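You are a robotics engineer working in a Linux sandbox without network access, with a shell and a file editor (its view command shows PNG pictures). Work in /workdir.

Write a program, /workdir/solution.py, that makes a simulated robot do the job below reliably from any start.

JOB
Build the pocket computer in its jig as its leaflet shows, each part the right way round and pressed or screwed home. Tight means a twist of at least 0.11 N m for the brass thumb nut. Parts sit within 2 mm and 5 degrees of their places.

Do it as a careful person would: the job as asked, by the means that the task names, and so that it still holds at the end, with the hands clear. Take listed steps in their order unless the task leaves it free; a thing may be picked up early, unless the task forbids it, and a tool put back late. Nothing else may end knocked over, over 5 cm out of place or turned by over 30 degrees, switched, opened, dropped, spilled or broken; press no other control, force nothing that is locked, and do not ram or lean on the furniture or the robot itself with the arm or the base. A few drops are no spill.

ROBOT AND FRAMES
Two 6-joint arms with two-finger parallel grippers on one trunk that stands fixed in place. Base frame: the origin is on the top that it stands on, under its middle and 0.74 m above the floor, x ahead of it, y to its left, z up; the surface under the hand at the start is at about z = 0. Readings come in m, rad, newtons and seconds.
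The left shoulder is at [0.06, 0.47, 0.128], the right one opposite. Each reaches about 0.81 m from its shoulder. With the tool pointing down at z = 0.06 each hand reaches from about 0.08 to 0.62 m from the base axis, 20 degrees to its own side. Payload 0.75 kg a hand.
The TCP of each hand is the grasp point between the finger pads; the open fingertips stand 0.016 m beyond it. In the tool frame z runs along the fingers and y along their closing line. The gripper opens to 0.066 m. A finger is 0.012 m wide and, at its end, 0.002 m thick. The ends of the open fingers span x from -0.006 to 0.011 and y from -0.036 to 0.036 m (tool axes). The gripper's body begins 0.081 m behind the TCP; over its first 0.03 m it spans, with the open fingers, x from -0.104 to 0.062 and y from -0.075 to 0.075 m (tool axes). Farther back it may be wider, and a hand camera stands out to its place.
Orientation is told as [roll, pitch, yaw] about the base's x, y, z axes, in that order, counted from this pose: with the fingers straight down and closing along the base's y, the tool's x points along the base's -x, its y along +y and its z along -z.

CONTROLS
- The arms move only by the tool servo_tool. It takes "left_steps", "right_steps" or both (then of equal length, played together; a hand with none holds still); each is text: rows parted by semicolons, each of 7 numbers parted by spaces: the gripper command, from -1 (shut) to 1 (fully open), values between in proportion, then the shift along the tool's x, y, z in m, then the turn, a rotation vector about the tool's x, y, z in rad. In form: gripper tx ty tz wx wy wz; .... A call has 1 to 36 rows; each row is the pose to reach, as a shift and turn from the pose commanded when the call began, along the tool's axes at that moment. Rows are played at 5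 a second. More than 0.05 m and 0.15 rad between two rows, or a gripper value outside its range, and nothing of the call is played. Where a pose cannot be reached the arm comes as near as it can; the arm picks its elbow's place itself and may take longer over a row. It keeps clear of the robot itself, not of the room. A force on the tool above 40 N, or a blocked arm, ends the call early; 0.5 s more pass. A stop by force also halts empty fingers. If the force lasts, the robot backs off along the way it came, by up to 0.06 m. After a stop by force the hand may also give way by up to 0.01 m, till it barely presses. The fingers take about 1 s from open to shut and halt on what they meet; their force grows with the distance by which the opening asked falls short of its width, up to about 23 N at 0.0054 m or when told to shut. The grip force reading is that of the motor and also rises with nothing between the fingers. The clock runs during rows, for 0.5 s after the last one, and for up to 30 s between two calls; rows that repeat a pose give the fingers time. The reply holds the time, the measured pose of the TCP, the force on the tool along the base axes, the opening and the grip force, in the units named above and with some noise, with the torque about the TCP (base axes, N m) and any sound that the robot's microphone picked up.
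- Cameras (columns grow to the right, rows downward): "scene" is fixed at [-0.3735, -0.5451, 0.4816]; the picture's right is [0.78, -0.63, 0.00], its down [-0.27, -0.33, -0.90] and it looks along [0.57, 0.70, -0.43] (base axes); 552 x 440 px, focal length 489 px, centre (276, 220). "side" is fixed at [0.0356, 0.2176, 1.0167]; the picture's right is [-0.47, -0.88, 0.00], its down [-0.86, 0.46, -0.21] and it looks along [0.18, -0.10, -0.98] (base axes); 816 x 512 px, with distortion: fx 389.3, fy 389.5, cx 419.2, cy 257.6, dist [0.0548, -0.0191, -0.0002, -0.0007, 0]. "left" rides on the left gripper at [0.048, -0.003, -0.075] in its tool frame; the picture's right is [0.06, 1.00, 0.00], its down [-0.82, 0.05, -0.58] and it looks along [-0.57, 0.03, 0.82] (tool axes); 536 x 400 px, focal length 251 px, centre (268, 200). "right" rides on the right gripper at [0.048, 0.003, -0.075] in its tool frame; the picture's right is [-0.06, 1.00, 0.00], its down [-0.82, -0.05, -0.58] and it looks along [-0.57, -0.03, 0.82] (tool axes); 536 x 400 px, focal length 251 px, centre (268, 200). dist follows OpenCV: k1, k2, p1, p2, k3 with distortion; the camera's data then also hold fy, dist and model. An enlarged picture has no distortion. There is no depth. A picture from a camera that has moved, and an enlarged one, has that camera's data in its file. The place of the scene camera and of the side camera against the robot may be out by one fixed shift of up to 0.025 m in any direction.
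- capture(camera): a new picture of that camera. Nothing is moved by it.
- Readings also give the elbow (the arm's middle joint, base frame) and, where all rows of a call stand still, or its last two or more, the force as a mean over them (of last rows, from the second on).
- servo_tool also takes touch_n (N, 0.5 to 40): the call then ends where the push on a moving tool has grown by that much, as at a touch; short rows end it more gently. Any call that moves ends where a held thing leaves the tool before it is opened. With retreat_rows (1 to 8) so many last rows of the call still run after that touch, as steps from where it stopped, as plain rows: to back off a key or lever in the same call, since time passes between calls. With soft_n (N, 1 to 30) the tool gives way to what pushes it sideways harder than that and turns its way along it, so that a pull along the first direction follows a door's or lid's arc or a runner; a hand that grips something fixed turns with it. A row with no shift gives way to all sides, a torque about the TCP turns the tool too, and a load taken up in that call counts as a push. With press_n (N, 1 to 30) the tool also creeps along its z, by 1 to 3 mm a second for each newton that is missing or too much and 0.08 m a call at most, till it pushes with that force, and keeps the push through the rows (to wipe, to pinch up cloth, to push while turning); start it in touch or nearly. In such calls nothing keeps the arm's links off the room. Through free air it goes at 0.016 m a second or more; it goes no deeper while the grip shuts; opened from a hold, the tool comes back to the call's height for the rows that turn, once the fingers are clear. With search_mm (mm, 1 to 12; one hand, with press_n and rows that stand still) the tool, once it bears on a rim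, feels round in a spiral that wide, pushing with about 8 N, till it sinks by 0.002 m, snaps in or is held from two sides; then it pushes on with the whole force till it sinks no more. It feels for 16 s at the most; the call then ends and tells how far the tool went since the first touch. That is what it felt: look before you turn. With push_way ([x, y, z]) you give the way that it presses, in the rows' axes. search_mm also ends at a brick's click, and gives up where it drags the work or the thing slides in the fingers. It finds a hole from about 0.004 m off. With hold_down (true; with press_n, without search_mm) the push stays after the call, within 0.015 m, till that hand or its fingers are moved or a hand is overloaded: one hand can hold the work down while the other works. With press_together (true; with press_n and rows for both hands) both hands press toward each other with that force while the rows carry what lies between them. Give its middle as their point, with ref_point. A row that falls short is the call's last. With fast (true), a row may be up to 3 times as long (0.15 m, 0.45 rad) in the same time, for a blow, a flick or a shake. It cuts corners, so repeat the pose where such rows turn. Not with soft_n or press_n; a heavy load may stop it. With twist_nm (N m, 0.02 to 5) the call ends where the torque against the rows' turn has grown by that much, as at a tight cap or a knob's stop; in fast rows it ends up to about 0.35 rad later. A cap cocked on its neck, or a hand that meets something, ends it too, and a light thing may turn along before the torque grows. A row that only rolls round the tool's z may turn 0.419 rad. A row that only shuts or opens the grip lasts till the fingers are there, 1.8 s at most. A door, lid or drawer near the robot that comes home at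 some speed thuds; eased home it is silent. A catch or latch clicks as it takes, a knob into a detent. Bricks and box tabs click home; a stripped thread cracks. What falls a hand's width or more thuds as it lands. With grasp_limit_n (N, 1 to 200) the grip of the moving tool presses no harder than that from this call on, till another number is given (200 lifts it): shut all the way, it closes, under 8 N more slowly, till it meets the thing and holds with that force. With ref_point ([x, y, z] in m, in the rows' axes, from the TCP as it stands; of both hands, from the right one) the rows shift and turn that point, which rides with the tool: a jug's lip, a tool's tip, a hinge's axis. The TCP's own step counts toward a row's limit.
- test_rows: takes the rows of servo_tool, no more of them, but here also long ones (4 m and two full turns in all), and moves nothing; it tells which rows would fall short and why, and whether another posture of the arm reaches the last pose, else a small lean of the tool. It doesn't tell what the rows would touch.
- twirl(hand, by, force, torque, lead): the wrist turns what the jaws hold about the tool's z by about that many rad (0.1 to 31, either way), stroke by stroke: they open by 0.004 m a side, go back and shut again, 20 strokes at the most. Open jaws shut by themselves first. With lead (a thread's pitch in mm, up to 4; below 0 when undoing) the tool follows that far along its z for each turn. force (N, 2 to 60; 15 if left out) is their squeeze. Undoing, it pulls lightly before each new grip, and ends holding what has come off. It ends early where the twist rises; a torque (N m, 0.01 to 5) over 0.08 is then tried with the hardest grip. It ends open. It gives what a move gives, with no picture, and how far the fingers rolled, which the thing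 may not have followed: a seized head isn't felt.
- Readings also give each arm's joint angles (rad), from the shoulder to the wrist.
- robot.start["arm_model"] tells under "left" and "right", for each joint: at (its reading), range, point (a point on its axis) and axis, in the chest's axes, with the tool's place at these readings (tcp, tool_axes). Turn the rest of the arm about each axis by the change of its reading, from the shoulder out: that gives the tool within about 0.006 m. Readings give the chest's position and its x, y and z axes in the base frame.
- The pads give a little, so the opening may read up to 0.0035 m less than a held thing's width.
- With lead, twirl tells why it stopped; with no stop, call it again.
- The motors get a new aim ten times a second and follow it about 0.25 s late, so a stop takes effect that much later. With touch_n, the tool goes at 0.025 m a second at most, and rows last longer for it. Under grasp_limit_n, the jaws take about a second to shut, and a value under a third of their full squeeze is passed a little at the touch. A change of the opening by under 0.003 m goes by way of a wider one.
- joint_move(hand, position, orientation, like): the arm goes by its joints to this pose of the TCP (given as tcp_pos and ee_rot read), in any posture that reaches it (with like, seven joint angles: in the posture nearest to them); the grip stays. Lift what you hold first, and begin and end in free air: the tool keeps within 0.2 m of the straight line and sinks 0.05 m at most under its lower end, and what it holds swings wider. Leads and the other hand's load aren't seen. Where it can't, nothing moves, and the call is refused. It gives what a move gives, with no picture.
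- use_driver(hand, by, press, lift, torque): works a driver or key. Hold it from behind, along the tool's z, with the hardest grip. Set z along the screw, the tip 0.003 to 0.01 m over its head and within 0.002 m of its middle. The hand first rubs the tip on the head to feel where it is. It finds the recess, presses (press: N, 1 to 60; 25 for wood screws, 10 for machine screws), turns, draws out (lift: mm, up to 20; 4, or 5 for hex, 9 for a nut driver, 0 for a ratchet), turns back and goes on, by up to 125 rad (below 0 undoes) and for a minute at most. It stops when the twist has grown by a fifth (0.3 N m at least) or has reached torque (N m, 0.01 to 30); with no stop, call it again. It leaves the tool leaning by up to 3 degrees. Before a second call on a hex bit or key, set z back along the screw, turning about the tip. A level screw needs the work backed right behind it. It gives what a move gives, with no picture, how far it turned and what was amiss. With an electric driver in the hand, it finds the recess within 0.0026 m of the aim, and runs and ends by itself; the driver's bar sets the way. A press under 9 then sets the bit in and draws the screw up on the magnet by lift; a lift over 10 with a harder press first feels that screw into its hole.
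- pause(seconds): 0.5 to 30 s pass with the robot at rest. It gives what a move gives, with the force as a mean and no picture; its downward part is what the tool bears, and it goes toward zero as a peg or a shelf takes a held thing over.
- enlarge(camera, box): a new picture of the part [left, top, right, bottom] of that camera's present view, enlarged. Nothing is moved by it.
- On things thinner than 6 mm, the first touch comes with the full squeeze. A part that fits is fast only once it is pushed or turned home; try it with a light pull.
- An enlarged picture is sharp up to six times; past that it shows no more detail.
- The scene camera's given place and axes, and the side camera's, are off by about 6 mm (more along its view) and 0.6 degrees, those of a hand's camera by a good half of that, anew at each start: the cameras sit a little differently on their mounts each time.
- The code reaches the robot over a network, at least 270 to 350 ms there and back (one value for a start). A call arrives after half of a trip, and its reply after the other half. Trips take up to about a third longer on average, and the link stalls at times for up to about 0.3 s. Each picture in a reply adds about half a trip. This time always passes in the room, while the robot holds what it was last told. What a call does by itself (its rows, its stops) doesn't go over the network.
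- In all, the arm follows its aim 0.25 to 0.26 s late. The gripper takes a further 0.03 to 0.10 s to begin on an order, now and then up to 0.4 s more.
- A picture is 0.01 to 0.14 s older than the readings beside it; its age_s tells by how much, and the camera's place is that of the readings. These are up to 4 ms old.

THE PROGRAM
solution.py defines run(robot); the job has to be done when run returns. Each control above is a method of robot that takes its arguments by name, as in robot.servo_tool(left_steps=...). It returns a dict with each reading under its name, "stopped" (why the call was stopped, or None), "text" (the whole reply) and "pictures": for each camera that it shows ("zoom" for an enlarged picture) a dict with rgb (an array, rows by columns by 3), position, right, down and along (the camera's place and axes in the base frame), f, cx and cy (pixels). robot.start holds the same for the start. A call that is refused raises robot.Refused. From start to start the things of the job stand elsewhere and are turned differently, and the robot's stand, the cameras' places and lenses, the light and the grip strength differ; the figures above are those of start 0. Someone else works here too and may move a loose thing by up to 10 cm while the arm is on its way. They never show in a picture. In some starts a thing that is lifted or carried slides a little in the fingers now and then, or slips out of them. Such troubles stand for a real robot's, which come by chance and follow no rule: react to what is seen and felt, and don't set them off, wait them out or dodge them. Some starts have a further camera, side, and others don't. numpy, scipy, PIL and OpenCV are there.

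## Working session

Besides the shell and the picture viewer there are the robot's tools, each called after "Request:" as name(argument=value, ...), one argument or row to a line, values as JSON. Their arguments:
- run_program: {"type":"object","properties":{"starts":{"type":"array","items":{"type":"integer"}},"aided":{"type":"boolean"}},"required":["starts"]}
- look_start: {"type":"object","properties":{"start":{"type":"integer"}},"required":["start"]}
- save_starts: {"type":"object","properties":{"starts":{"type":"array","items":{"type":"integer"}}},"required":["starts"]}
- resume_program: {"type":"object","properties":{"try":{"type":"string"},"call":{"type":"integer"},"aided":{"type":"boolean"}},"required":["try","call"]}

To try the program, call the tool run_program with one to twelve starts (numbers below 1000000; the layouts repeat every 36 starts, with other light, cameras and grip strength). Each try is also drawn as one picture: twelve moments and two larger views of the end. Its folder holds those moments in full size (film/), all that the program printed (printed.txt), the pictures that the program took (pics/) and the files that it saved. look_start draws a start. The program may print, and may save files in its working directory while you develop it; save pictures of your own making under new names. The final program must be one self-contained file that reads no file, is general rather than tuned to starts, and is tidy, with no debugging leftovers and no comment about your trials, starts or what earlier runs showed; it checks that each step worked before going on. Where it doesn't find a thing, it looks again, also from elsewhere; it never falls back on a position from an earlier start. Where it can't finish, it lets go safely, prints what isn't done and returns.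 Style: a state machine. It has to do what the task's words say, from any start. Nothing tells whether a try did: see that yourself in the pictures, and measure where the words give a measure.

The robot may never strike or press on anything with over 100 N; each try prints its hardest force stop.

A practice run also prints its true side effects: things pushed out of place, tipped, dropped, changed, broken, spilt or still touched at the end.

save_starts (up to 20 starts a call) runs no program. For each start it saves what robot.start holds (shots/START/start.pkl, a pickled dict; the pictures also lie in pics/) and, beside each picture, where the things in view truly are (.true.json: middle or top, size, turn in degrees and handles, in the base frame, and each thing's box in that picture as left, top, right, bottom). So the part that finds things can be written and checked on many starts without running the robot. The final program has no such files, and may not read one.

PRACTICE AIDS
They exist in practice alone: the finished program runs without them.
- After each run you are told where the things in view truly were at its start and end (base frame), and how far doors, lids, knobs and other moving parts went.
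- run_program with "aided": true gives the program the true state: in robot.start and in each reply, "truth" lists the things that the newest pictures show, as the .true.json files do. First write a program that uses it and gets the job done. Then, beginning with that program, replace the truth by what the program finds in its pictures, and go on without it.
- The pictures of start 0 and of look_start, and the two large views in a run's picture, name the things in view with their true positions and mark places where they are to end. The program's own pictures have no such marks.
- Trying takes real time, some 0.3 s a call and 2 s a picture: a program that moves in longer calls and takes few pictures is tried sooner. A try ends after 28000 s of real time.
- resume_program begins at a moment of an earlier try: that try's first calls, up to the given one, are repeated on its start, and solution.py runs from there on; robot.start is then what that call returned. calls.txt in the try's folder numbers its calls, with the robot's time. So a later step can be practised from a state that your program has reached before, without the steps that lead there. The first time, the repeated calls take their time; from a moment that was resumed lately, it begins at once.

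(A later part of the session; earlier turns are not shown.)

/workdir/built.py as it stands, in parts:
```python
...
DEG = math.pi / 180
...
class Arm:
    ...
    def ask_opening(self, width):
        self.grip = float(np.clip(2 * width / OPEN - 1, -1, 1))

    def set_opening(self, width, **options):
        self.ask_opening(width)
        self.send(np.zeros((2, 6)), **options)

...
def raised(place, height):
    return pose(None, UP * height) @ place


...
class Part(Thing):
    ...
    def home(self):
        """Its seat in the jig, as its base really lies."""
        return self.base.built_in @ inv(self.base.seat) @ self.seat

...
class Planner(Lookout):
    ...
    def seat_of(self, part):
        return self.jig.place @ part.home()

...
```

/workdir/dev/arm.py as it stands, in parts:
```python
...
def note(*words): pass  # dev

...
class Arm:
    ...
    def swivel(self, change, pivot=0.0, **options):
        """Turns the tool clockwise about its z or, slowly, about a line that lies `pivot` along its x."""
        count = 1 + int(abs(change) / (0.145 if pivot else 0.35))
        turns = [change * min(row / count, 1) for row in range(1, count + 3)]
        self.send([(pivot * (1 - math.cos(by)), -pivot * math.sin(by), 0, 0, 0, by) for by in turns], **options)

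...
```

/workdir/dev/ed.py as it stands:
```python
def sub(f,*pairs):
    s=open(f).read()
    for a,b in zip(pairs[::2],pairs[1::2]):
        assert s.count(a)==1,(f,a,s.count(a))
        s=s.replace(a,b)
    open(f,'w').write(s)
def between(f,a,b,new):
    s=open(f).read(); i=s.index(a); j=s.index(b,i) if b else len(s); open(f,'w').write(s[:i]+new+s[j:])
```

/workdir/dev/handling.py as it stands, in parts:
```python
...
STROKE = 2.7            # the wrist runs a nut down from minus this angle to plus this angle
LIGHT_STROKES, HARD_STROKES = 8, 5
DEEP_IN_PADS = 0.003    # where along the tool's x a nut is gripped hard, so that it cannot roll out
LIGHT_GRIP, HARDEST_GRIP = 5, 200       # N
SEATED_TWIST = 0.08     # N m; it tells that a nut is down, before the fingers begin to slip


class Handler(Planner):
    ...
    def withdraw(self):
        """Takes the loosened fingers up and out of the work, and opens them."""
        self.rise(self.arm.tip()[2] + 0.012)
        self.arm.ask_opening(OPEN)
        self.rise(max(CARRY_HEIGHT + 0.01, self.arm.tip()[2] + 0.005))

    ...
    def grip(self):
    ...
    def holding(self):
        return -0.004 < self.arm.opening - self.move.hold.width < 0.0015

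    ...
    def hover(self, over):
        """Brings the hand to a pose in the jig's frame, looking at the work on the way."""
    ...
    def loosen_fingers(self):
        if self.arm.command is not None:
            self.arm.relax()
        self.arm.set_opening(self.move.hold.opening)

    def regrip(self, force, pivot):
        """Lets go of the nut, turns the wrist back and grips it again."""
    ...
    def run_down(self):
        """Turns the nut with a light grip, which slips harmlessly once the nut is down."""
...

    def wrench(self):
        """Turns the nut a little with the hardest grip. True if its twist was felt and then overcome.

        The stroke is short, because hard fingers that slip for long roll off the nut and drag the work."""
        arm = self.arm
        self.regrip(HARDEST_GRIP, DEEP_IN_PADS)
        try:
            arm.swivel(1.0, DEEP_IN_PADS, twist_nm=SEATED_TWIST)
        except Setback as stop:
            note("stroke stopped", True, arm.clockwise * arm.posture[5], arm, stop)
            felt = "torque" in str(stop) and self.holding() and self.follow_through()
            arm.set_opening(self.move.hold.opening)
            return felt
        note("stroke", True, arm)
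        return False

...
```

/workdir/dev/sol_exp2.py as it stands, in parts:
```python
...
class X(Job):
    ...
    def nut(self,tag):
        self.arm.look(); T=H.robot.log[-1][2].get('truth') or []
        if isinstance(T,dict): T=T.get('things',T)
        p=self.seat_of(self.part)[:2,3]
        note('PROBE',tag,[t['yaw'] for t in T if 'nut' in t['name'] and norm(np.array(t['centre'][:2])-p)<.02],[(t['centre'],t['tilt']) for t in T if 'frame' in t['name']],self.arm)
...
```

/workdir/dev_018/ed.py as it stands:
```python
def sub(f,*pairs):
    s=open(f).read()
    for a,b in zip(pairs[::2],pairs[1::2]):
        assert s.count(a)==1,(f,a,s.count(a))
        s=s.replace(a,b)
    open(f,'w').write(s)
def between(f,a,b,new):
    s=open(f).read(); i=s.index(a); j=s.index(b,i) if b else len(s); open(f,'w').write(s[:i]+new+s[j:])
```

```bash
cd /workdir/dev; python - <<'E'
from ed import *
sub('handling.py',
'''LIGHT_STROKES, HARD_STROKES = 8, 5
''','''HARD_STROKE = 1.0       # hard fingers that slip much further roll off the nut and drag the work
LIGHT_STROKES, HARD_STROKES, TEST_STROKES = 8, 5, 3
''',
'''SEATED_TWIST = 0.08     # N m; it tells that a nut is down, before the fingers begin to slip
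''','''SEATED_TWIST, TIGHT_TWIST = 0.08, 0.11  # N m; the first tells that a nut is down, before the fingers begin to slip
''')
between('handling.py','    def wrench(self):',None,'''    def wrench(self, twist):
        """Turns the nut a little with the hardest grip. True if so much twist was felt and then overcome."""
        arm = self.arm
        self.regrip(HARDEST_GRIP, DEEP_IN_PADS)
        start = arm.posture[5]
        try:
            arm.swivel(HARD_STROKE, DEEP_IN_PADS, twist_nm=twist)
        except Setback as stop:
            note("stroke stopped", twist, abs(arm.posture[5] - start) / DEG, arm, stop)
            rest = HARD_STROKE - abs(arm.posture[5] - start)
            felt = "torque" in str(stop) and self.holding() and self.follow_through(np.clip(rest, 0.15, 0.55))
            arm.set_opening(self.move.hold.opening)
            return felt
        note("stroke", twist, arm)
        return False

    def follow_through(self, angle):
        """Turns on to the full twist that the fingers can give. False if they lose the nut."""
        try:
            self.arm.swivel(angle, DEEP_IN_PADS)
        except Setback:
            return False
        return self.holding()

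    def tighten(self):
        """Gives the nut the full twist twice. False if it is not felt to resist."""
        felt = 0
        for _ in range(HARD_STROKES):
            felt += self.wrench(SEATED_TWIST)
            if felt == 2:
                break
        return felt == 2

    def screw(self):
        """Runs the nut down, tightens it and tests that it withstands the twist that is asked for."""
        part = self.part
        part.place = self.seat_of(part)
        self.arm.ask_opening(self.move.hold.opening)
        self.hover(raised(part.home() @ self.move.hold.tool, 0.02))
        for _ in range(2):
            self.run_down()
            if self.tighten():
                break
        if not any(self.wrench(TIGHT_TWIST) for _ in range(TEST_STROKES)):
            self.doubts.append(f"a {part.name} slips in the fingers before a twist of {TIGHT_TWIST} N m is felt")
        self.loosen_fingers()
        self.withdraw()
''')
E
cd /workdir; python build.py; awk 'length>120{print NR": "length": "$0}' built.py; python -m pyflakes built.py 2>&1 | head
```

```text
/workdir/built.py 2128 lines; longest 124 over 120: 13
834: 121:         crop = np.s_[max(top - self.half, 0):top + height + self.half, max(left - self.half, 0):left + width + self.half]
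905: 121: NEIGHBOURS = np.array([[(437, 95, 0), (600, 215, 42)], [(437, 160, 0), (600, 215, 78)], [(490, 235, 0), (900, 430, 270)],
961: 122:         gaps += [np.maximum(norm(centres[:, :2] - foot[:2], axis=1) - 0.105, centres[:, 2] - 0.03), centres[:, 2] - floor]
1107: 121:         return [view for view in (self.look_at(arm, point, distance, yaw * DEG) for point in points) if view is not None]
1334: 121:                 candidates += [(score, view, place) for score, place in part.pattern.matches(view, hidden, low, high, 2)]
1336: 122:         candidates = [c for c in candidates if all(norm(c[2][:2, 3] - spot) > 0.014 for spot in taken + part.not_at[-1:])]
1491: 122:             outline = cv2.convexHull(np.rint((apply(place, shape.corners)[:, :2] - WORK_AREA[0]) / cell).astype(np.int32))
1499: 122:         awkward = ((np.maximum(stretch - 0.52, 0) / 0.06) ** 2 + (np.maximum(0.15 - norm(centres, axis=1), 0) / 0.04) ** 2
1513: 124: AIMS = np.array([(0, 0), (0, 0), (0, 1), (0, -1), (1, 0), (-1, 0), (0, 0), (1, 1.5), (-1, -1.5), (-1, 1.5), (1, -1.5)]) * MM
1531: 122:         self.level, self.askew = None, False            # the height at which the part lies; whether it tipped in the grip
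1664: 124:         self.askew |= max(found.score, moved.score) < 0.45 or (self.move.hold.tool @ self.in_hand)[2, 2] < math.cos(7 * DEG)
1736: 122:         return norm(misfit[:2, 3]) < 0.003 and misfit[2, 3] < part.entry and (twist < 3 * DEG or part.spin == 5) and level
1808: 122:         _, self.arm, hold = min(((self.reach_cost(arm, hold, self.seat_of(part)) + 0.5 * (arm is not self.arm), arm, hold)
python3.13: No module named pyflakes
```

```bash
cd /workdir; sed -n 1,620p built.py
```

```text
"""Builds the pocket computer in its jig, as its leaflet shows.

The hand cameras are calibrated on the jig, and the parts are found by fitting their shapes to pictures. Each part is
then taken, watched in the fingers, lowered into its seat, pressed or screwed home and inspected. The class Job at the
end is the state machine; a step that fails leads to RECOVER, from where the part is looked for and tried again.
"""

import contextlib
import math
from enum import Enum, auto

import cv2
import numpy as np
from scipy.spatial.transform import Rotation

# ---------------------------------------------------------------------------- geometry

MM = 1e-3
DEG = math.pi / 180
UP = np.array([0.0, 0.0, 1.0])
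TOOL_DOWN = np.diag([-1.0, 1.0, -1.0])
inv = np.linalg.inv
norm = np.linalg.norm


def turn(vector):
    return cv2.Rodrigues(np.asarray(vector, float))[0]


def turn_vector(rotation):
    return Rotation.from_matrix(rotation).as_rotvec()


def pose(rotation=None, position=(0, 0, 0)):
    result = np.eye(4)
    if rotation is not None:
        result[:3, :3] = rotation
    result[:3, 3] = position
    return result


def flat_pose(x, y, z=0.0, yaw=0.0):
    return pose(turn((0, 0, yaw)), (x, y, z))


def step_pose(step):
    """The pose for a shift and a rotation vector."""
    return pose(turn(step[3:]), step[:3])


def pose_step(transform):
    return np.r_[transform[:3, 3], turn_vector(transform[:3, :3])]


def offset(target, place):
    """The step from a target to a place, in mm and degrees."""
    return pose_step(inv(target) @ place) / np.repeat([MM, DEG], 3)


def apply(transform, points):
    return np.asarray(points, float) @ transform[:3, :3].T + transform[:3, 3]


def yaw_of(transform):
    return math.atan2(transform[1, 0], transform[0, 0])


def wrap(angle):
    return (angle + math.pi) % (2 * math.pi) - math.pi


def adjoint(transform):
    """Carries a small step from the frame `transform` into the frame it is given in."""
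    rotation, position = transform[:3, :3], transform[:3, 3]
    result = np.kron(np.eye(2), rotation)
    result[:3, 3:] = np.cross(position, rotation.T).T
    return result


def spread(shift_mm, turn_deg):
    """Covariance of a small step; each argument is one number or one for each axis."""
    return np.diag(np.r_[np.ones(3) * shift_mm * MM, np.ones(3) * turn_deg * DEG] ** 2)


# ---------------------------------------------------------------------------- solids

COLOURS = {
    "table": (180, 180, 180), "jig": (108, 107, 112), "black": (58, 56, 57), "glass": (30, 27, 27),
    "finger": (38, 37, 35), "green": (72, 100, 58), "pcb": (58, 122, 80), "blue": (48, 68, 128),
    "orange": (230, 115, 55), "red": (195, 50, 42), "purple": (115, 60, 160), "brass": (200, 150, 55),
    "copper": (200, 115, 60), "metal": (175, 170, 165), "cream": (220, 208, 180), "grille": (76, 73, 75),
    "paper": (215, 208, 195), "bore": (95, 68, 25),
}


class Solid:
    """A convex prism or frustum, given in mm. Edges of a plain solid are not used for fitting."""

    def __init__(self, lower, upper, colour, plain=False):
        self.material, self.colour, self.plain = colour, np.array(COLOURS[colour], float), plain
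        lower, upper = np.array(lower, float) * MM, np.array(upper, float) * MM
        self.corners = np.vstack([lower, upper])
        lower_next, upper_next = np.roll(lower, -1, 0), np.roll(upper, -1, 0)
        sides = np.cross(upper_next - lower, upper - lower_next)
        caps = [np.cross(ring, np.roll(ring, -1, 0)).sum(0) for ring in (lower, upper)]
        normals, anchors = np.vstack([sides, caps]), np.vstack([lower, lower[0], upper[0]])
        normals /= norm(normals, axis=1, keepdims=True)
        normals *= np.sign(((anchors - self.corners.mean(0)) * normals).sum(1))[:, None]
        self.normals, self.offsets = normals, (normals * anchors).sum(1)
        count = len(lower)
        sides = normals[:count]
        self.edges = np.stack([
            np.vstack([lower, upper, lower]), np.vstack([lower_next, upper_next, upper]), np.vstack([sides] * 3),
            np.vstack([np.tile(normals[-2], (count, 1)), np.tile(normals[-1], (count, 1)), np.roll(sides, 1, 0)]),
        ], 1)

    def moved(self, place, plain):
        return Solid(*np.split(apply(place, self.corners) / MM, 2), self.material, self.plain or plain)


def prism(outline, z0, z1, colour, plain=False):
    return Solid([(x, y, z0) for x, y in outline], [(x, y, z1) for x, y in outline], colour, plain)


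def box(x, y, length, width, z0, z1, colour, radius=0.0, plain=False):
    angles = np.arange(4) * 30 * DEG if radius else [0.0]
    outline = [(x + sx * (length / 2 - radius) + radius * math.cos(a + k * 90 * DEG),
                y + sy * (width / 2 - radius) + radius * math.sin(a + k * 90 * DEG))
               for k, (sx, sy) in enumerate([(1, 1), (-1, 1), (-1, -1), (1, -1)]) for a in angles]
    return prism(outline, z0, z1, colour, plain)


def circle(diameter):
    angles = np.arange(32) * math.pi / 16
    return np.c_[np.cos(angles), np.sin(angles)] * diameter / 2


def disc(x, y, diameter, z0, z1, colour, plain=False):
    return prism(circle(diameter) + (x, y), z0, z1, colour, plain)


def rod(x0, x1, z, diameter, colour):
    return Solid(*[[(x, a, z + b) for a, b in circle(diameter)] for x in (x0, x1)], colour)


class Shape:
    """Solids that move together."""

    def __init__(self, solids):
        self.solids = solids
        shown = [(index, solid) for index, solid in enumerate(solids) if not solid.plain]
        self.edges = np.concatenate([solid.edges for _, solid in shown])
        self.edge_owner = np.concatenate([[index] * len(solid.edges) for index, solid in shown])
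        corners = np.vstack([solid.corners for solid in solids])
        self.low, self.high = corners.min(0), corners.max(0)
        self.middle = (self.low + self.high) / 2
        self.corners = np.array([(x, y, z) for x in (self.low[0], self.high[0])
                                 for y in (self.low[1], self.high[1]) for z in (self.low[2], self.high[2])])

    def distance(self, points, enough=0.02):
        """About the least distance of points from the shape, up to `enough`."""
        points = points[(np.maximum(self.low - points, points - self.high) < enough).all(1)]
        if not len(points):
            return enough
        return min(enough, *((points @ solid.normals.T - solid.offsets).max(1).min() for solid in self.solids))


def rays_towards(corners, rays, among):
    """Those of the rays that may hit a body with these corners."""
    if corners[:, 2].max() < 0.005:
        return among[:0]
    if corners[:, 2].min() < 0.005:
        return among
    flat = corners[:, :2] / corners[:, 2:]
    (x0, y0), (x1, y1), (x, y) = flat.min(0), flat.max(0), rays[among, :2].T
    return among[(x > x0) & (x < x1) & (y > y0) & (y < y1)]


def cast(bodies, rays):
    """First hit of rays (x, y, 1) from a camera on bodies [(shape, pose in the camera's frame)].

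    Gives its depth, the index of the body, that of the solid, and the shaded colour."""
    depth, body_hit, solid_hit = np.full(len(rays), np.inf), np.full(len(rays), -1), np.full(len(rays), -1)
    colour = np.tile(np.array(COLOURS["table"], float), (len(rays), 1))
    for body, (shape, place) in enumerate(bodies):
        among = rays_towards(apply(place, shape.corners), rays, np.arange(len(rays)))
        origin, directions = inv(place)[:3, 3], rays @ place[:3, :3]
        for index, solid in enumerate(shape.solids if len(among) else ()):
            near = rays_towards(apply(place, solid.corners), rays, among)
            if not len(near):
                continue
            slope = directions[near] @ solid.normals.T + 1e-12
            reach = (solid.offsets - solid.normals @ origin) / slope
            entries = np.where(slope < 0, reach, -np.inf)
            entry, face = entries.max(1), entries.argmax(1)
            hit = (entry < np.where(slope > 0, reach, np.inf).min(1)) & (entry > 0) & (entry < depth[near])
            near = near[hit]
            depth[near], body_hit[near], solid_hit[near] = entry[hit], body, index
            colour[near] = solid.colour * (0.62 + 0.38 * solid.normals[face[hit], 2:])
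    return depth, body_hit, solid_hit, colour


# ---------------------------------------------------------------------------- pictures and model fitting

OPPONENT = np.array([[0.333, 0.333, 0.333], [0.8, -0.8, 0.0], [0.4, 0.4, -0.8]], np.float32)


def sample(image, points):
    """Interpolated image values at points [..., (column, row)]."""
    grid = points.reshape(len(points), -1, 2).astype(np.float32)
    values = cv2.remap(image, grid[..., 0], grid[..., 1], cv2.INTER_LINEAR, borderMode=cv2.BORDER_REPLICATE)
    return values.reshape(*points.shape[:-1], -1)


def table_colour(rgb):
    """The colour of the bench top, which is the commonest light grey in a picture."""
    pixels = cv2.resize(rgb, None, fx=0.25, fy=0.25, interpolation=cv2.INTER_AREA).reshape(-1, 3).astype(float)
    grey = pixels[(np.ptp(pixels, axis=1) < 0.25 * pixels.max(1))
                  & (pixels.mean(1) > 0.7 * np.percentile(pixels.mean(1), 85))]
    return np.median(grey if len(grey) > 50 else pixels, 0)


class View:
    """A picture, balanced so that the bench top has a standard grey."""

    def __init__(self, picture, white):
        self.rgb = picture["rgb"].astype(np.float32) * (np.array(COLOURS["table"]) / white).astype(np.float32)
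        self.image = self.rgb @ OPPONENT.T
        self.f, self.centre = picture["f"], np.array([picture["cx"], picture["cy"]]) - 0.5
        self.size = np.array(self.rgb.shape[1::-1])
        self.white, self.close_ups = white, []

    def project(self, points):
        return points[..., :2] / np.maximum(points[..., 2:], 0.005) * self.f + self.centre

    def rays(self, pixels):
        return np.c_[(pixels - self.centre) / self.f, np.ones(len(pixels))]

    def shows(self, pixels, margin=3):
        return ((pixels > margin) & (pixels < self.size - 1 - margin)).all(-1)


class Outline:
    """Points on those edges of a shape that a view should show, each with its expected contrast."""

    def __init__(self, view, shape, place, others, spacing=4.0, most=900):
        self.view = view
        start, end, face_a, face_b = shape.edges.transpose(1, 0, 2)
        sight = inv(place)[:3, 3] - start
        front_a, front_b = (face_a * sight).sum(1) > 0, (face_b * sight).sum(1) > 0
        crease = (face_a * face_b).sum(1) < 0.8
        length = norm(view.project(apply(place, start)) - view.project(apply(place, end)), axis=1)
        length = np.minimum(length, 1500) * ((front_a != front_b) | (front_a & crease))
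        total = np.r_[0, np.cumsum(length)]
        along = np.arange(spacing / 2, total[-1], spacing)
        edge = np.searchsorted(total, along, "right") - 1
        points = start[edge] + (end - start)[edge] * ((along - total[edge]) / length[edge])[:, None]
        seen = apply(place, points)
        keep = np.flatnonzero(view.shows(view.project(seen)) & (seen[:, 2] > 0.02))
        keep = keep[np.unique(np.linspace(0, len(keep) - 1, min(len(keep), 2 * most)).astype(int))]
        edge, points, seen = edge[keep], points[keep], seen[keep]
        pixels = view.project(seen)
        tangent = view.project(apply(place, points + 0.01 * (end - start)[edge])) - pixels
        normals = tangent[:, ::-1] * (1, -1) / (norm(tangent, axis=1, keepdims=True) + 1e-12)
        rays = view.rays(np.vstack([pixels + k * normals for k in (-0.3, 0.3, -2.0, 2.0)]))
        depth, body, solid, colour = (a.reshape(4, len(points), *a.shape[1:])
                                      for a in cast([(shape, place)] + others, rays))
        own = (body[:2] == 0) & (solid[:2] == shape.edge_owner[edge])
        open_sight = own.any(0) & (own | (depth[:2] > seen[:, 2] - 1.2 * MM)).all(0)
        contrast = (colour[1] - colour[0]) @ OPPONENT.T
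        strength = norm(contrast, axis=1)
        uncrowded = (norm(colour[2:] - colour[:2], axis=2) < 0.35 * strength + 6).all(0)
        keep = open_sight & uncrowded & (strength > 12)
        self.points, self.normals, self.edge = points[keep], normals[keep], edge[keep]
        self.contrast = contrast[keep] / strength[keep, None]
        self.strength = strength[keep]

    def jacobian(self, place):
        """Pixels that each point moves along its normal for a small step of the shape."""
        seen = apply(place, self.points)
        gradient = np.c_[self.normals, -(self.normals * seen[:, :2]).sum(1) / seen[:, 2]] * self.view.f / seen[:, 2:]
        gradient = gradient @ place[:3, :3]
        return np.c_[gradient, np.cross(self.points, gradient)]

    def responses(self, place, reach):
        """How well the picture shows each edge at every half pixel up to `reach` pixels off, from 0 to 1."""
        offsets = np.arange(-2 * reach - 2, 2 * reach + 3) / 2
        pixels = self.view.project(apply(place, self.points))[:, None] + self.normals[:, None] * offsets[:, None]
        tangent = (self.normals[:, ::-1] * (1, -1))[:, None]
        profile = sum(sample(self.view.image, pixels + k * tangent) for k in (-1, 0, 1)) / 3
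        change = profile[:, 4:] + profile[:, 3:-1] - profile[:, 1:-3] - profile[:, :-4]
        size = norm(change, axis=2)
        match = np.maximum((change * self.contrast[:, None]).sum(2), 0) ** 2 / (size + 1e-6)
        return match / (match + 8 + 0.25 * self.strength[:, None])

    def offsets(self, place, reach):
        """Offset to the likeliest edge for each point, in pixels, and the trust in it."""
        response = self.responses(place, reach + 1)
        left, middle, right = response[:, :-2], response[:, 1:-1], response[:, 2:]
        where = (np.arange(middle.shape[1]) - middle.shape[1] // 2) / 2
        peaks = middle * ((middle >= left) & (middle > right))
        best = np.arange(len(peaks)), (peaks * np.exp(-(where / reach) ** 2)).argmax(1)
        bend = np.minimum(left[best] - 2 * middle[best] + right[best], -1e-6)
        fine = np.clip((left[best] - right[best]) / (4 * bend), -0.25, 0.25)
        return where[best[1]] + fine, np.clip(peaks[best] * 2.5 - 0.4, 0, 1)


class Fit:
    """A fitted pose, its covariance, the share of the edges that were found there, and their number."""

    def __init__(self, place, covariance, support, count):
        self.place, self.covariance, self.support, self.count = place, covariance, support, count
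        self.score, self.facing = 0.0, 0.0


def search(view, shape, place, covariance, others):
    """The pose within the given uncertainty at which the most edges show."""
    random = np.random.default_rng(0)
    root = np.linalg.cholesky(covariance + 1e-14 * np.eye(6))
    best, width = np.zeros(6), 1.0
    for _ in range(4):
        current = place @ step_pose(root @ best)
        outline = Outline(view, shape, current, others, 3.0, 350)
        if len(outline.points) < 12:
            break
        jacobian = outline.jacobian(current) @ root
        scatter = np.sqrt((jacobian ** 2).sum(1).mean()) * width
        reach = int(min(3 * scatter + 3, 70))
        response = outline.responses(current, reach).astype(np.float32)
        rows = np.arange(len(response))
        seeds, local = np.zeros((1, 6)), width
        for _ in range(4):
            blur = max(scatter * local / width * 0.25, 0.5)
            smooth = cv2.dilate(response, np.ones((1, 2 * int(blur) + 1), np.uint8))
            smooth = cv2.GaussianBlur(smooth, (6 * int(blur + 1) * 2 + 1, 1), 2 * blur)
            trials = seeds[random.integers(len(seeds), size=1200)] + random.normal(size=(1200, 6)) * local
            trials[:len(seeds)] = seeds
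            columns = np.clip(np.rint(2 * (trials @ jacobian.T + reach)).astype(int), 0, 4 * reach)
            scores = smooth[rows, columns].mean(1) - 0.002 * ((trials + best) ** 2).sum(1)
            seeds, local = trials[np.argsort(-scores)[:20]], local * 0.45
        best, width = best + seeds[0], width * 0.55
        if scatter < 4:
            break
    return place @ step_pose(root @ best)


def refine(views, shape, start, prior, covariance, others):
    """Least-squares fit of a shape's edges in views taken from one place, held by a prior pose."""
    place, prior_weight = start, inv(covariance)
    normal, support, count = prior_weight, 0.0, 0
    for reach, tolerance in ((4, 2.0), (3, 1.0), (2, 0.6)):
        outlines = [o for o in (Outline(view, shape, place, others) for view in views) if len(o.points) > 3]
        if not outlines:
            break
        scales = [math.sqrt(o.view.f / views[0].f) for o in outlines]
        found = [o.offsets(place, math.ceil(reach * scale)) for o, scale in zip(outlines, scales)]
        offset = np.concatenate([f[0] / scale for f, scale in zip(found, scales)])
        trust = np.concatenate([f[1] for f in found])
        jacobian = np.vstack([o.jacobian(place) / scale for o, scale in zip(outlines, scales)])
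        away, step = pose_step(inv(prior) @ place), np.zeros(6)
        for _ in range(8):
            miss = offset - jacobian @ step
            weight = trust / (1 + (miss / tolerance) ** 2) ** 2
            normal = jacobian.T @ (jacobian * weight[:, None]) + prior_weight
            step = np.linalg.solve(normal, jacobian.T @ (weight * offset) - prior_weight @ away)
        place = place @ step_pose(step)
        support, count = float(np.mean((trust > 0.2) & (abs(miss) < 0.9))), len(miss)
    return Fit(place, inv(normal), support, count)


def fit(views, shape, prior, covariance, others=()):
    others = list(others)
    return refine(views, shape, search(views[0], shape, prior, covariance, others), prior, covariance, others)


# ---------------------------------------------------------------------------- the kit
# Shapes are in mm with z = 0 at their foot. Seen as on the leaflet, x points right and y away.

SIDES = (-1, 1)
QUADRANTS = ((1, 1), (-1, 1), (-1, -1), (1, -1))
STUDS = (-62, 48)


def jig_shape():
    solids = [box(0, 0, 176, 154, 0, 5, "jig", 5)]
    for a in SIDES:
        solids += [box(99 * a, 0, 22, 24, 0, 3.8, "jig"), disc(100 * a, 0, 8.6, 3.8, 6.4, "metal", plain=True)]
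    for a, b in QUADRANTS:
        solids += [box(78.6 * a, 59.6 * b, 6, 22, 5, 7.9, "jig"), box(67.6 * a, 67.6 * b, 16, 6, 5, 7.9, "jig")]
    return Shape(solids)


def rack_shape():
    """The cell rack, in the jig's frame."""
    solids = [box(0, 130, 150, 34, 0, 4, "jig", 3), box(0, 130, 196, 24, 0, 3.8, "jig")]
    solids += [box(x * a, 130 + 10 * b, 4, 2, 4, 8, "jig") for x in (22, 58) for a, b in QUADRANTS]
    return Shape(solids + [disc(87 * a, 130, 8.6, 3.8, 6.4, "metal") for a in SIDES])


def shell_shape():
    """The back shell as it lies in the jig."""
    solids = [box(0, 0, 150, 128, 5, 8.9, "green", 2.5), box(0, -33, 116, 25, 8.9, 10.9, "black")]
    solids += [box(x, -33, 11.2, 14.4, 10.9, 11, "red") for x in (-8.5, 47.5)]
    for a in SIDES:
        solids += [disc(50 * a, 48, 8, 8.9, 12.9, "green"), disc(50 * a, 12, 8, 8.9, 12.9, "green"),
                   disc(50 * a, 48, 3.6, 12.9, 20, "jig", plain=True)]
    for a, b in QUADRANTS:
        solids += [box(x * a, -33 + 11.15 * b, 5.8, 2.8, 10.9, 20.3, "black") for x in (10, 46)]
    for x in (-56, 0, 56):
        solids += [box(x, -33, 5, 13, 10.9, 23, "black", plain=True), box(x, -33, 1.9, 12.3, 23, 26.1, "metal")]
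    for x in STUDS:
        solids += [disc(x, 0, 6, 8.9, 25, "green", plain=True), disc(x, 0, 5.1, 25, 39, "metal"),
                   Solid([(x + a, b, 39) for a, b in circle(5.1)], [(x + a, b, 41) for a, b in circle(3.1)], "metal")]
    return Shape(solids)


def board_shape():
    solids = [box(0, 0, 112, 50, 0, 2, "blue", 2), box(0, -22.5, 24, 5, 2, 9.1, "cream"),
              box(-53, -3, 4.1, 24.1, 2, 2.1, "orange")]
    for x, length in ((-28, 13.7), (0, 15.6), (28, 13.7)):
        solids += [box(x, 20.7, length, 9, 8.8, 9.1, "metal"), box(x, 20.7, length, 9, 2, 8.8, "grille", plain=True)]
    for a in SIDES:
        solids += [box(-28, -3 + 8.33 * a, 40.7, 2.05, 2, 4.7, "cream"), disc(50 * a, 18, 7.4, 2, 2.05, "brass"),
                   box(-28 + 19.33 * a, -3, 2.05, 14.6, 2, 4.7, "cream")]
    outer, inner = circle(21.2)[::2] + (30, -3), circle(17)[::2] + (30, -3)
    return Shape(solids + [prism([outer[k - 1], outer[k], inner[k], inner[k - 1]], 2, 5.5, "black") for k in range(16)])


def processor_shape():
    return Shape([box(0, 0, 44, 30, 3, 4.8, "pcb", 1.5), box(0, 0, 36, 14, 0, 3, "black", plain=True),
                  box(0, 0, 24, 24, 4.8, 7, "pcb", plain=True), box(0, 0, 23.3, 23.3, 7, 7.8, "metal"),
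                  box(-20, 0, 4.2, 24.1, 4.8, 4.9, "orange")])


def sink_shape():
    return Shape([box(0, 0, 28, 28, 0, 4, "copper")]
                 + [box(6.25 * a, 6.25 * b, 3, 3, 4, 10, "copper") for a in range(-2, 3) for b in range(-2, 3)])


def speaker_shape():
    return Shape([disc(0, 0, 28, 5, 12, "black"), disc(0, 0, 24, 12, 12.02, "grille"), disc(0, 0, 16, 0, 5, "black")])


def cell_shape():
    return Shape([rod(-24.5, 15.2, 9, 18, "purple"), rod(15.2, 24, 9, 18, "red")])


def frame_shape():
    solids = [box(0, 0, 140.4, 16, 17.5, 23, "black"), box(68, 0, 12, 12.2, 23, 23.1, "orange")]
    for a in SIDES:
        solids += [box(0, 61.6 * a, 150, 4.8, 0, 23, "black"), box(72.6 * a, 0, 4.8, 118.4, 0, 23, "black")]
    return Shape(solids + [disc(x, 0, 5.9, 23, 23.05, "glass") for x in STUDS])


def nut_shape():
    return Shape([disc(0, 0, 14.9, 2, 11, "brass"), disc(0, 0, 10, 0, 2, "brass", plain=True),
                  disc(0, 0, 5.65, 11, 11.02, "bore")])


def screen_shape():
    return Shape([box(0, 0, 149.5, 55.4, 4, 11, "green", 2.5), box(0, 0, 138, 44, 0, 4, "black", plain=True),
                  box(0, 2, 123.3, 41.8, 11, 11.8, "glass"), box(57.2, -23.6, 10.5, 3.4, 11, 11.1, "orange")])


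def keyboard_shape():
    solids = [box(0, 0, 149.5, 55.4, 4, 10.9, "green", 2.5), box(0, 0, 138, 44, 0, 4, "black", plain=True)]
    for row in range(4):
        for column in range(12):
            if (row, column) != (0, 6):
                extra = 11 * ((row, column) == (0, 5))
                x, y = (column - 5.5) * 11 + extra / 2, (row - 1.5) * 11.5
                rings = [[(x + a * (size + extra) / 2, y + b * size / 2, z) for a, b in QUADRANTS]
                         for size, z in ((9, 10.9), (8.07, 13))]
                solids.append(Solid(*rings, "orange" if (row, column) == (3, 0) else "cream"))
    return Shape(solids)


def leaflet_shape():
    """The leaning leaflet; its foot runs along x."""
    return Shape([Solid(*[[(210 * a, y + 2 * b + 2, z) for a, b in QUADRANTS] for y, z in ((0, 0), (153, 265))],
                        "paper")])


def foot_shape():
    """The plate on which an arm stands; flat parts fit under it."""
    return Shape([disc(0, 0, 210, 6, 20, "black")])


def finger_shape(opening):
    """Both fingers in the tool's frame."""
    solids = []
    for side in SIDES:
        def section(x0, x1, y0, y1, z):
            return [(x, side * (opening / MM / 2 + y), z) for x, y in ((x0, y0), (x1, y0), (x1, y1), (x0, y1))]
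        middle = section(-11.1, 14.0, 2.6, 14.6, -12)
        solids += [Solid(section(-1.3, 8.7, -0.1, 1.65, 16), middle, "finger"),
                   Solid(middle, section(-28, 23, 7, 37, -60), "finger", plain=True),
                   Solid(section(0, 27, 5, 36, -36), section(-20, 30, 7, 40, -70), "finger", plain=True)]
    return Shape(solids)


# ---------------------------------------------------------------------------- arms

JOINTS = [0, 1, 3, 4, 5, 6]
ELBOW = 2               # its angle is small when the arm is stretched, and the hand is then unsteady
OPEN = 0.066
FINGERTIP = np.array([3.7, 0.0, 16.0]) * MM
STIFFNESS = np.array([43, 265, 227, 10, 37, 10.4])      # of the joints, in N m per rad


class Setback(Exception):
    """A step did not go as planned."""


class Blocked(Setback):
    """An arm could not get where it was sent."""


def nearest_rotation(matrix):
    left, _, right = np.linalg.svd(matrix)
    return left @ right


def camera_pose(picture):
    return pose(nearest_rotation(np.c_[picture["right"], picture["down"], picture["along"]]), picture["position"])


def reported_pose(reply, hand):
    rotation = Rotation.from_euler("xyz", reply[hand + "_ee_rot"]).as_matrix()
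    return pose(rotation @ TOOL_DOWN, reply[hand + "_tcp_pos"])


class Chain:
    """The kinematics of one arm, as its motors tell them."""

    def __init__(self, model, chest):
        self.rest, self.limits = np.array(model["at"])[JOINTS], np.array(model["range"])[JOINTS]
        self.points = np.array(model["point"])[JOINTS] + chest
        self.axes = np.array(model["axis"])[JOINTS]
        self.axes /= norm(self.axes, axis=1, keepdims=True)
        self.tool = pose(nearest_rotation(np.transpose(model["tool_axes"])), np.array(model["tcp"]) + chest)

    def forward(self, angles):
        """The tool's pose, and a point and the axis of each joint."""
        rotation, shift, points, axes = np.eye(3), np.zeros(3), [], []
        for point, axis, change in zip(self.points, self.axes, angles - self.rest):
            points.append(rotation @ point + shift)
            axes.append(rotation @ axis)
            rotation = rotation @ turn(axis * change)
            shift = points[-1] - rotation @ point
        return pose(rotation, shift) @ self.tool, np.array(points), np.array(axes)

    def solve(self, target, seed=None):
        """The joint angles for a pose, with the elbow up; None if it is out of reach."""
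        if seed is None:
            wrist = apply(target @ inv(self.tool), self.points[4]) - self.points[0]
            wrist_at_rest = self.points[4] - self.points[0]
            swing = wrap(math.atan2(wrist[1], wrist[0]) - math.atan2(wrist_at_rest[1], wrist_at_rest[0]))
            roll = wrap(yaw_of(target) - yaw_of(self.tool) - swing)
            seed = self.rest + np.r_[swing * np.sign(self.axes[0, 2]), 0, 0, 0, 0, roll * np.sign(self.axes[5, 2])]
        angles = np.array(seed, float)
        for _ in range(20):
            tool, points, axes = self.forward(angles)
            miss = np.r_[target[:3, 3] - tool[:3, 3], turn_vector(target[:3, :3] @ tool[:3, :3].T)]
            if abs(miss).max() < 1e-6:
                return np.r_[angles[:5], wrap(angles[5])]
            jacobian = np.c_[np.cross(axes, tool[:3, 3] - points), axes].T
            change = np.linalg.solve(jacobian.T @ jacobian + 1e-7 * np.eye(6), jacobian.T @ miss)
            angles += change * min(1.0, 0.5 / abs(change).max())
        return None


class Arm:
    """One arm with its camera. Poses are true ones in the base frame; postures are joint readings."""

    def __init__(self, robot, hand):
        self.robot, self.hand, self.side = robot, hand, 1 if hand == "left" else -1
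        start = robot.start
        self.chain = Chain(start["arm_model"][hand], np.round(start["chest position"], 3))
        self.given_mount = inv(reported_pose(start, hand)) @ camera_pose(start["pictures"][hand])
        self.errors = np.zeros(15)      # of the joints' zeros (6), the camera's mount (6) and the arm's foot (3)
        self.slack = np.array([[0, 0, 0, 0, 0, 0], [3.5, 11.5, 9, 2.5, 2, 5]]).T * 1e-3     # bias and friction
        self.slack_covariance = np.array([np.diag([0.3 * band, 0.2 * band]) ** 2 for band in self.slack[:, 1]])
        self.grip, self.command = 1.0, None
        self.clicked, self.catches = False, 0       # whether a catch was heard to shut; how many more shut than opened
        self.clockwise = np.sign(self.chain.axes[5] @ self.chain.tool[:3, 2])
        self.read(start)

    # -- where things are

    def tool(self, posture=None):
        posture = self.posture if posture is None else posture
        return pose(None, self.errors[12:]) @ self.chain.forward(posture + self.errors[:6])[0]

    def tip(self):
        return apply(self.tool(), FINGERTIP)

    def mount(self):
        return step_pose(self.errors[6:12]) @ self.given_mount

    def solve(self, target):
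        """The posture that puts the tool at a pose; None if there is no comfortable one."""
        posture = self.reach(target)
        if posture is None:
            return None
        low = np.maximum(self.chain.limits[:, 0] + 0.06, (-np.inf, -np.inf, 0.55, -1.2, 0.3, -np.inf))
        high = np.minimum(self.chain.limits[:, 1] - 0.06, (np.inf, np.inf, np.inf, 1.2, np.inf, np.inf))
        return posture if (posture > low).all() and (posture < high).all() else None

    def reach(self, target):
        """The posture that puts the tool at a pose, comfortable or not; None if there is none."""
        angles = self.chain.solve(pose(None, -self.errors[12:]) @ target)
        return None if angles is None else angles - self.errors[:6]

    def read(self, reply):
        self.listen(reply)
        self.opening, self.twist = reply[self.hand + "_grip_width"], reply[self.hand + "_moment"][2]
        self.locate(reported_pose(reply, self.hand), np.array(reply[self.hand + "_joint angles"])[JOINTS])

    def listen(self, reply):
```

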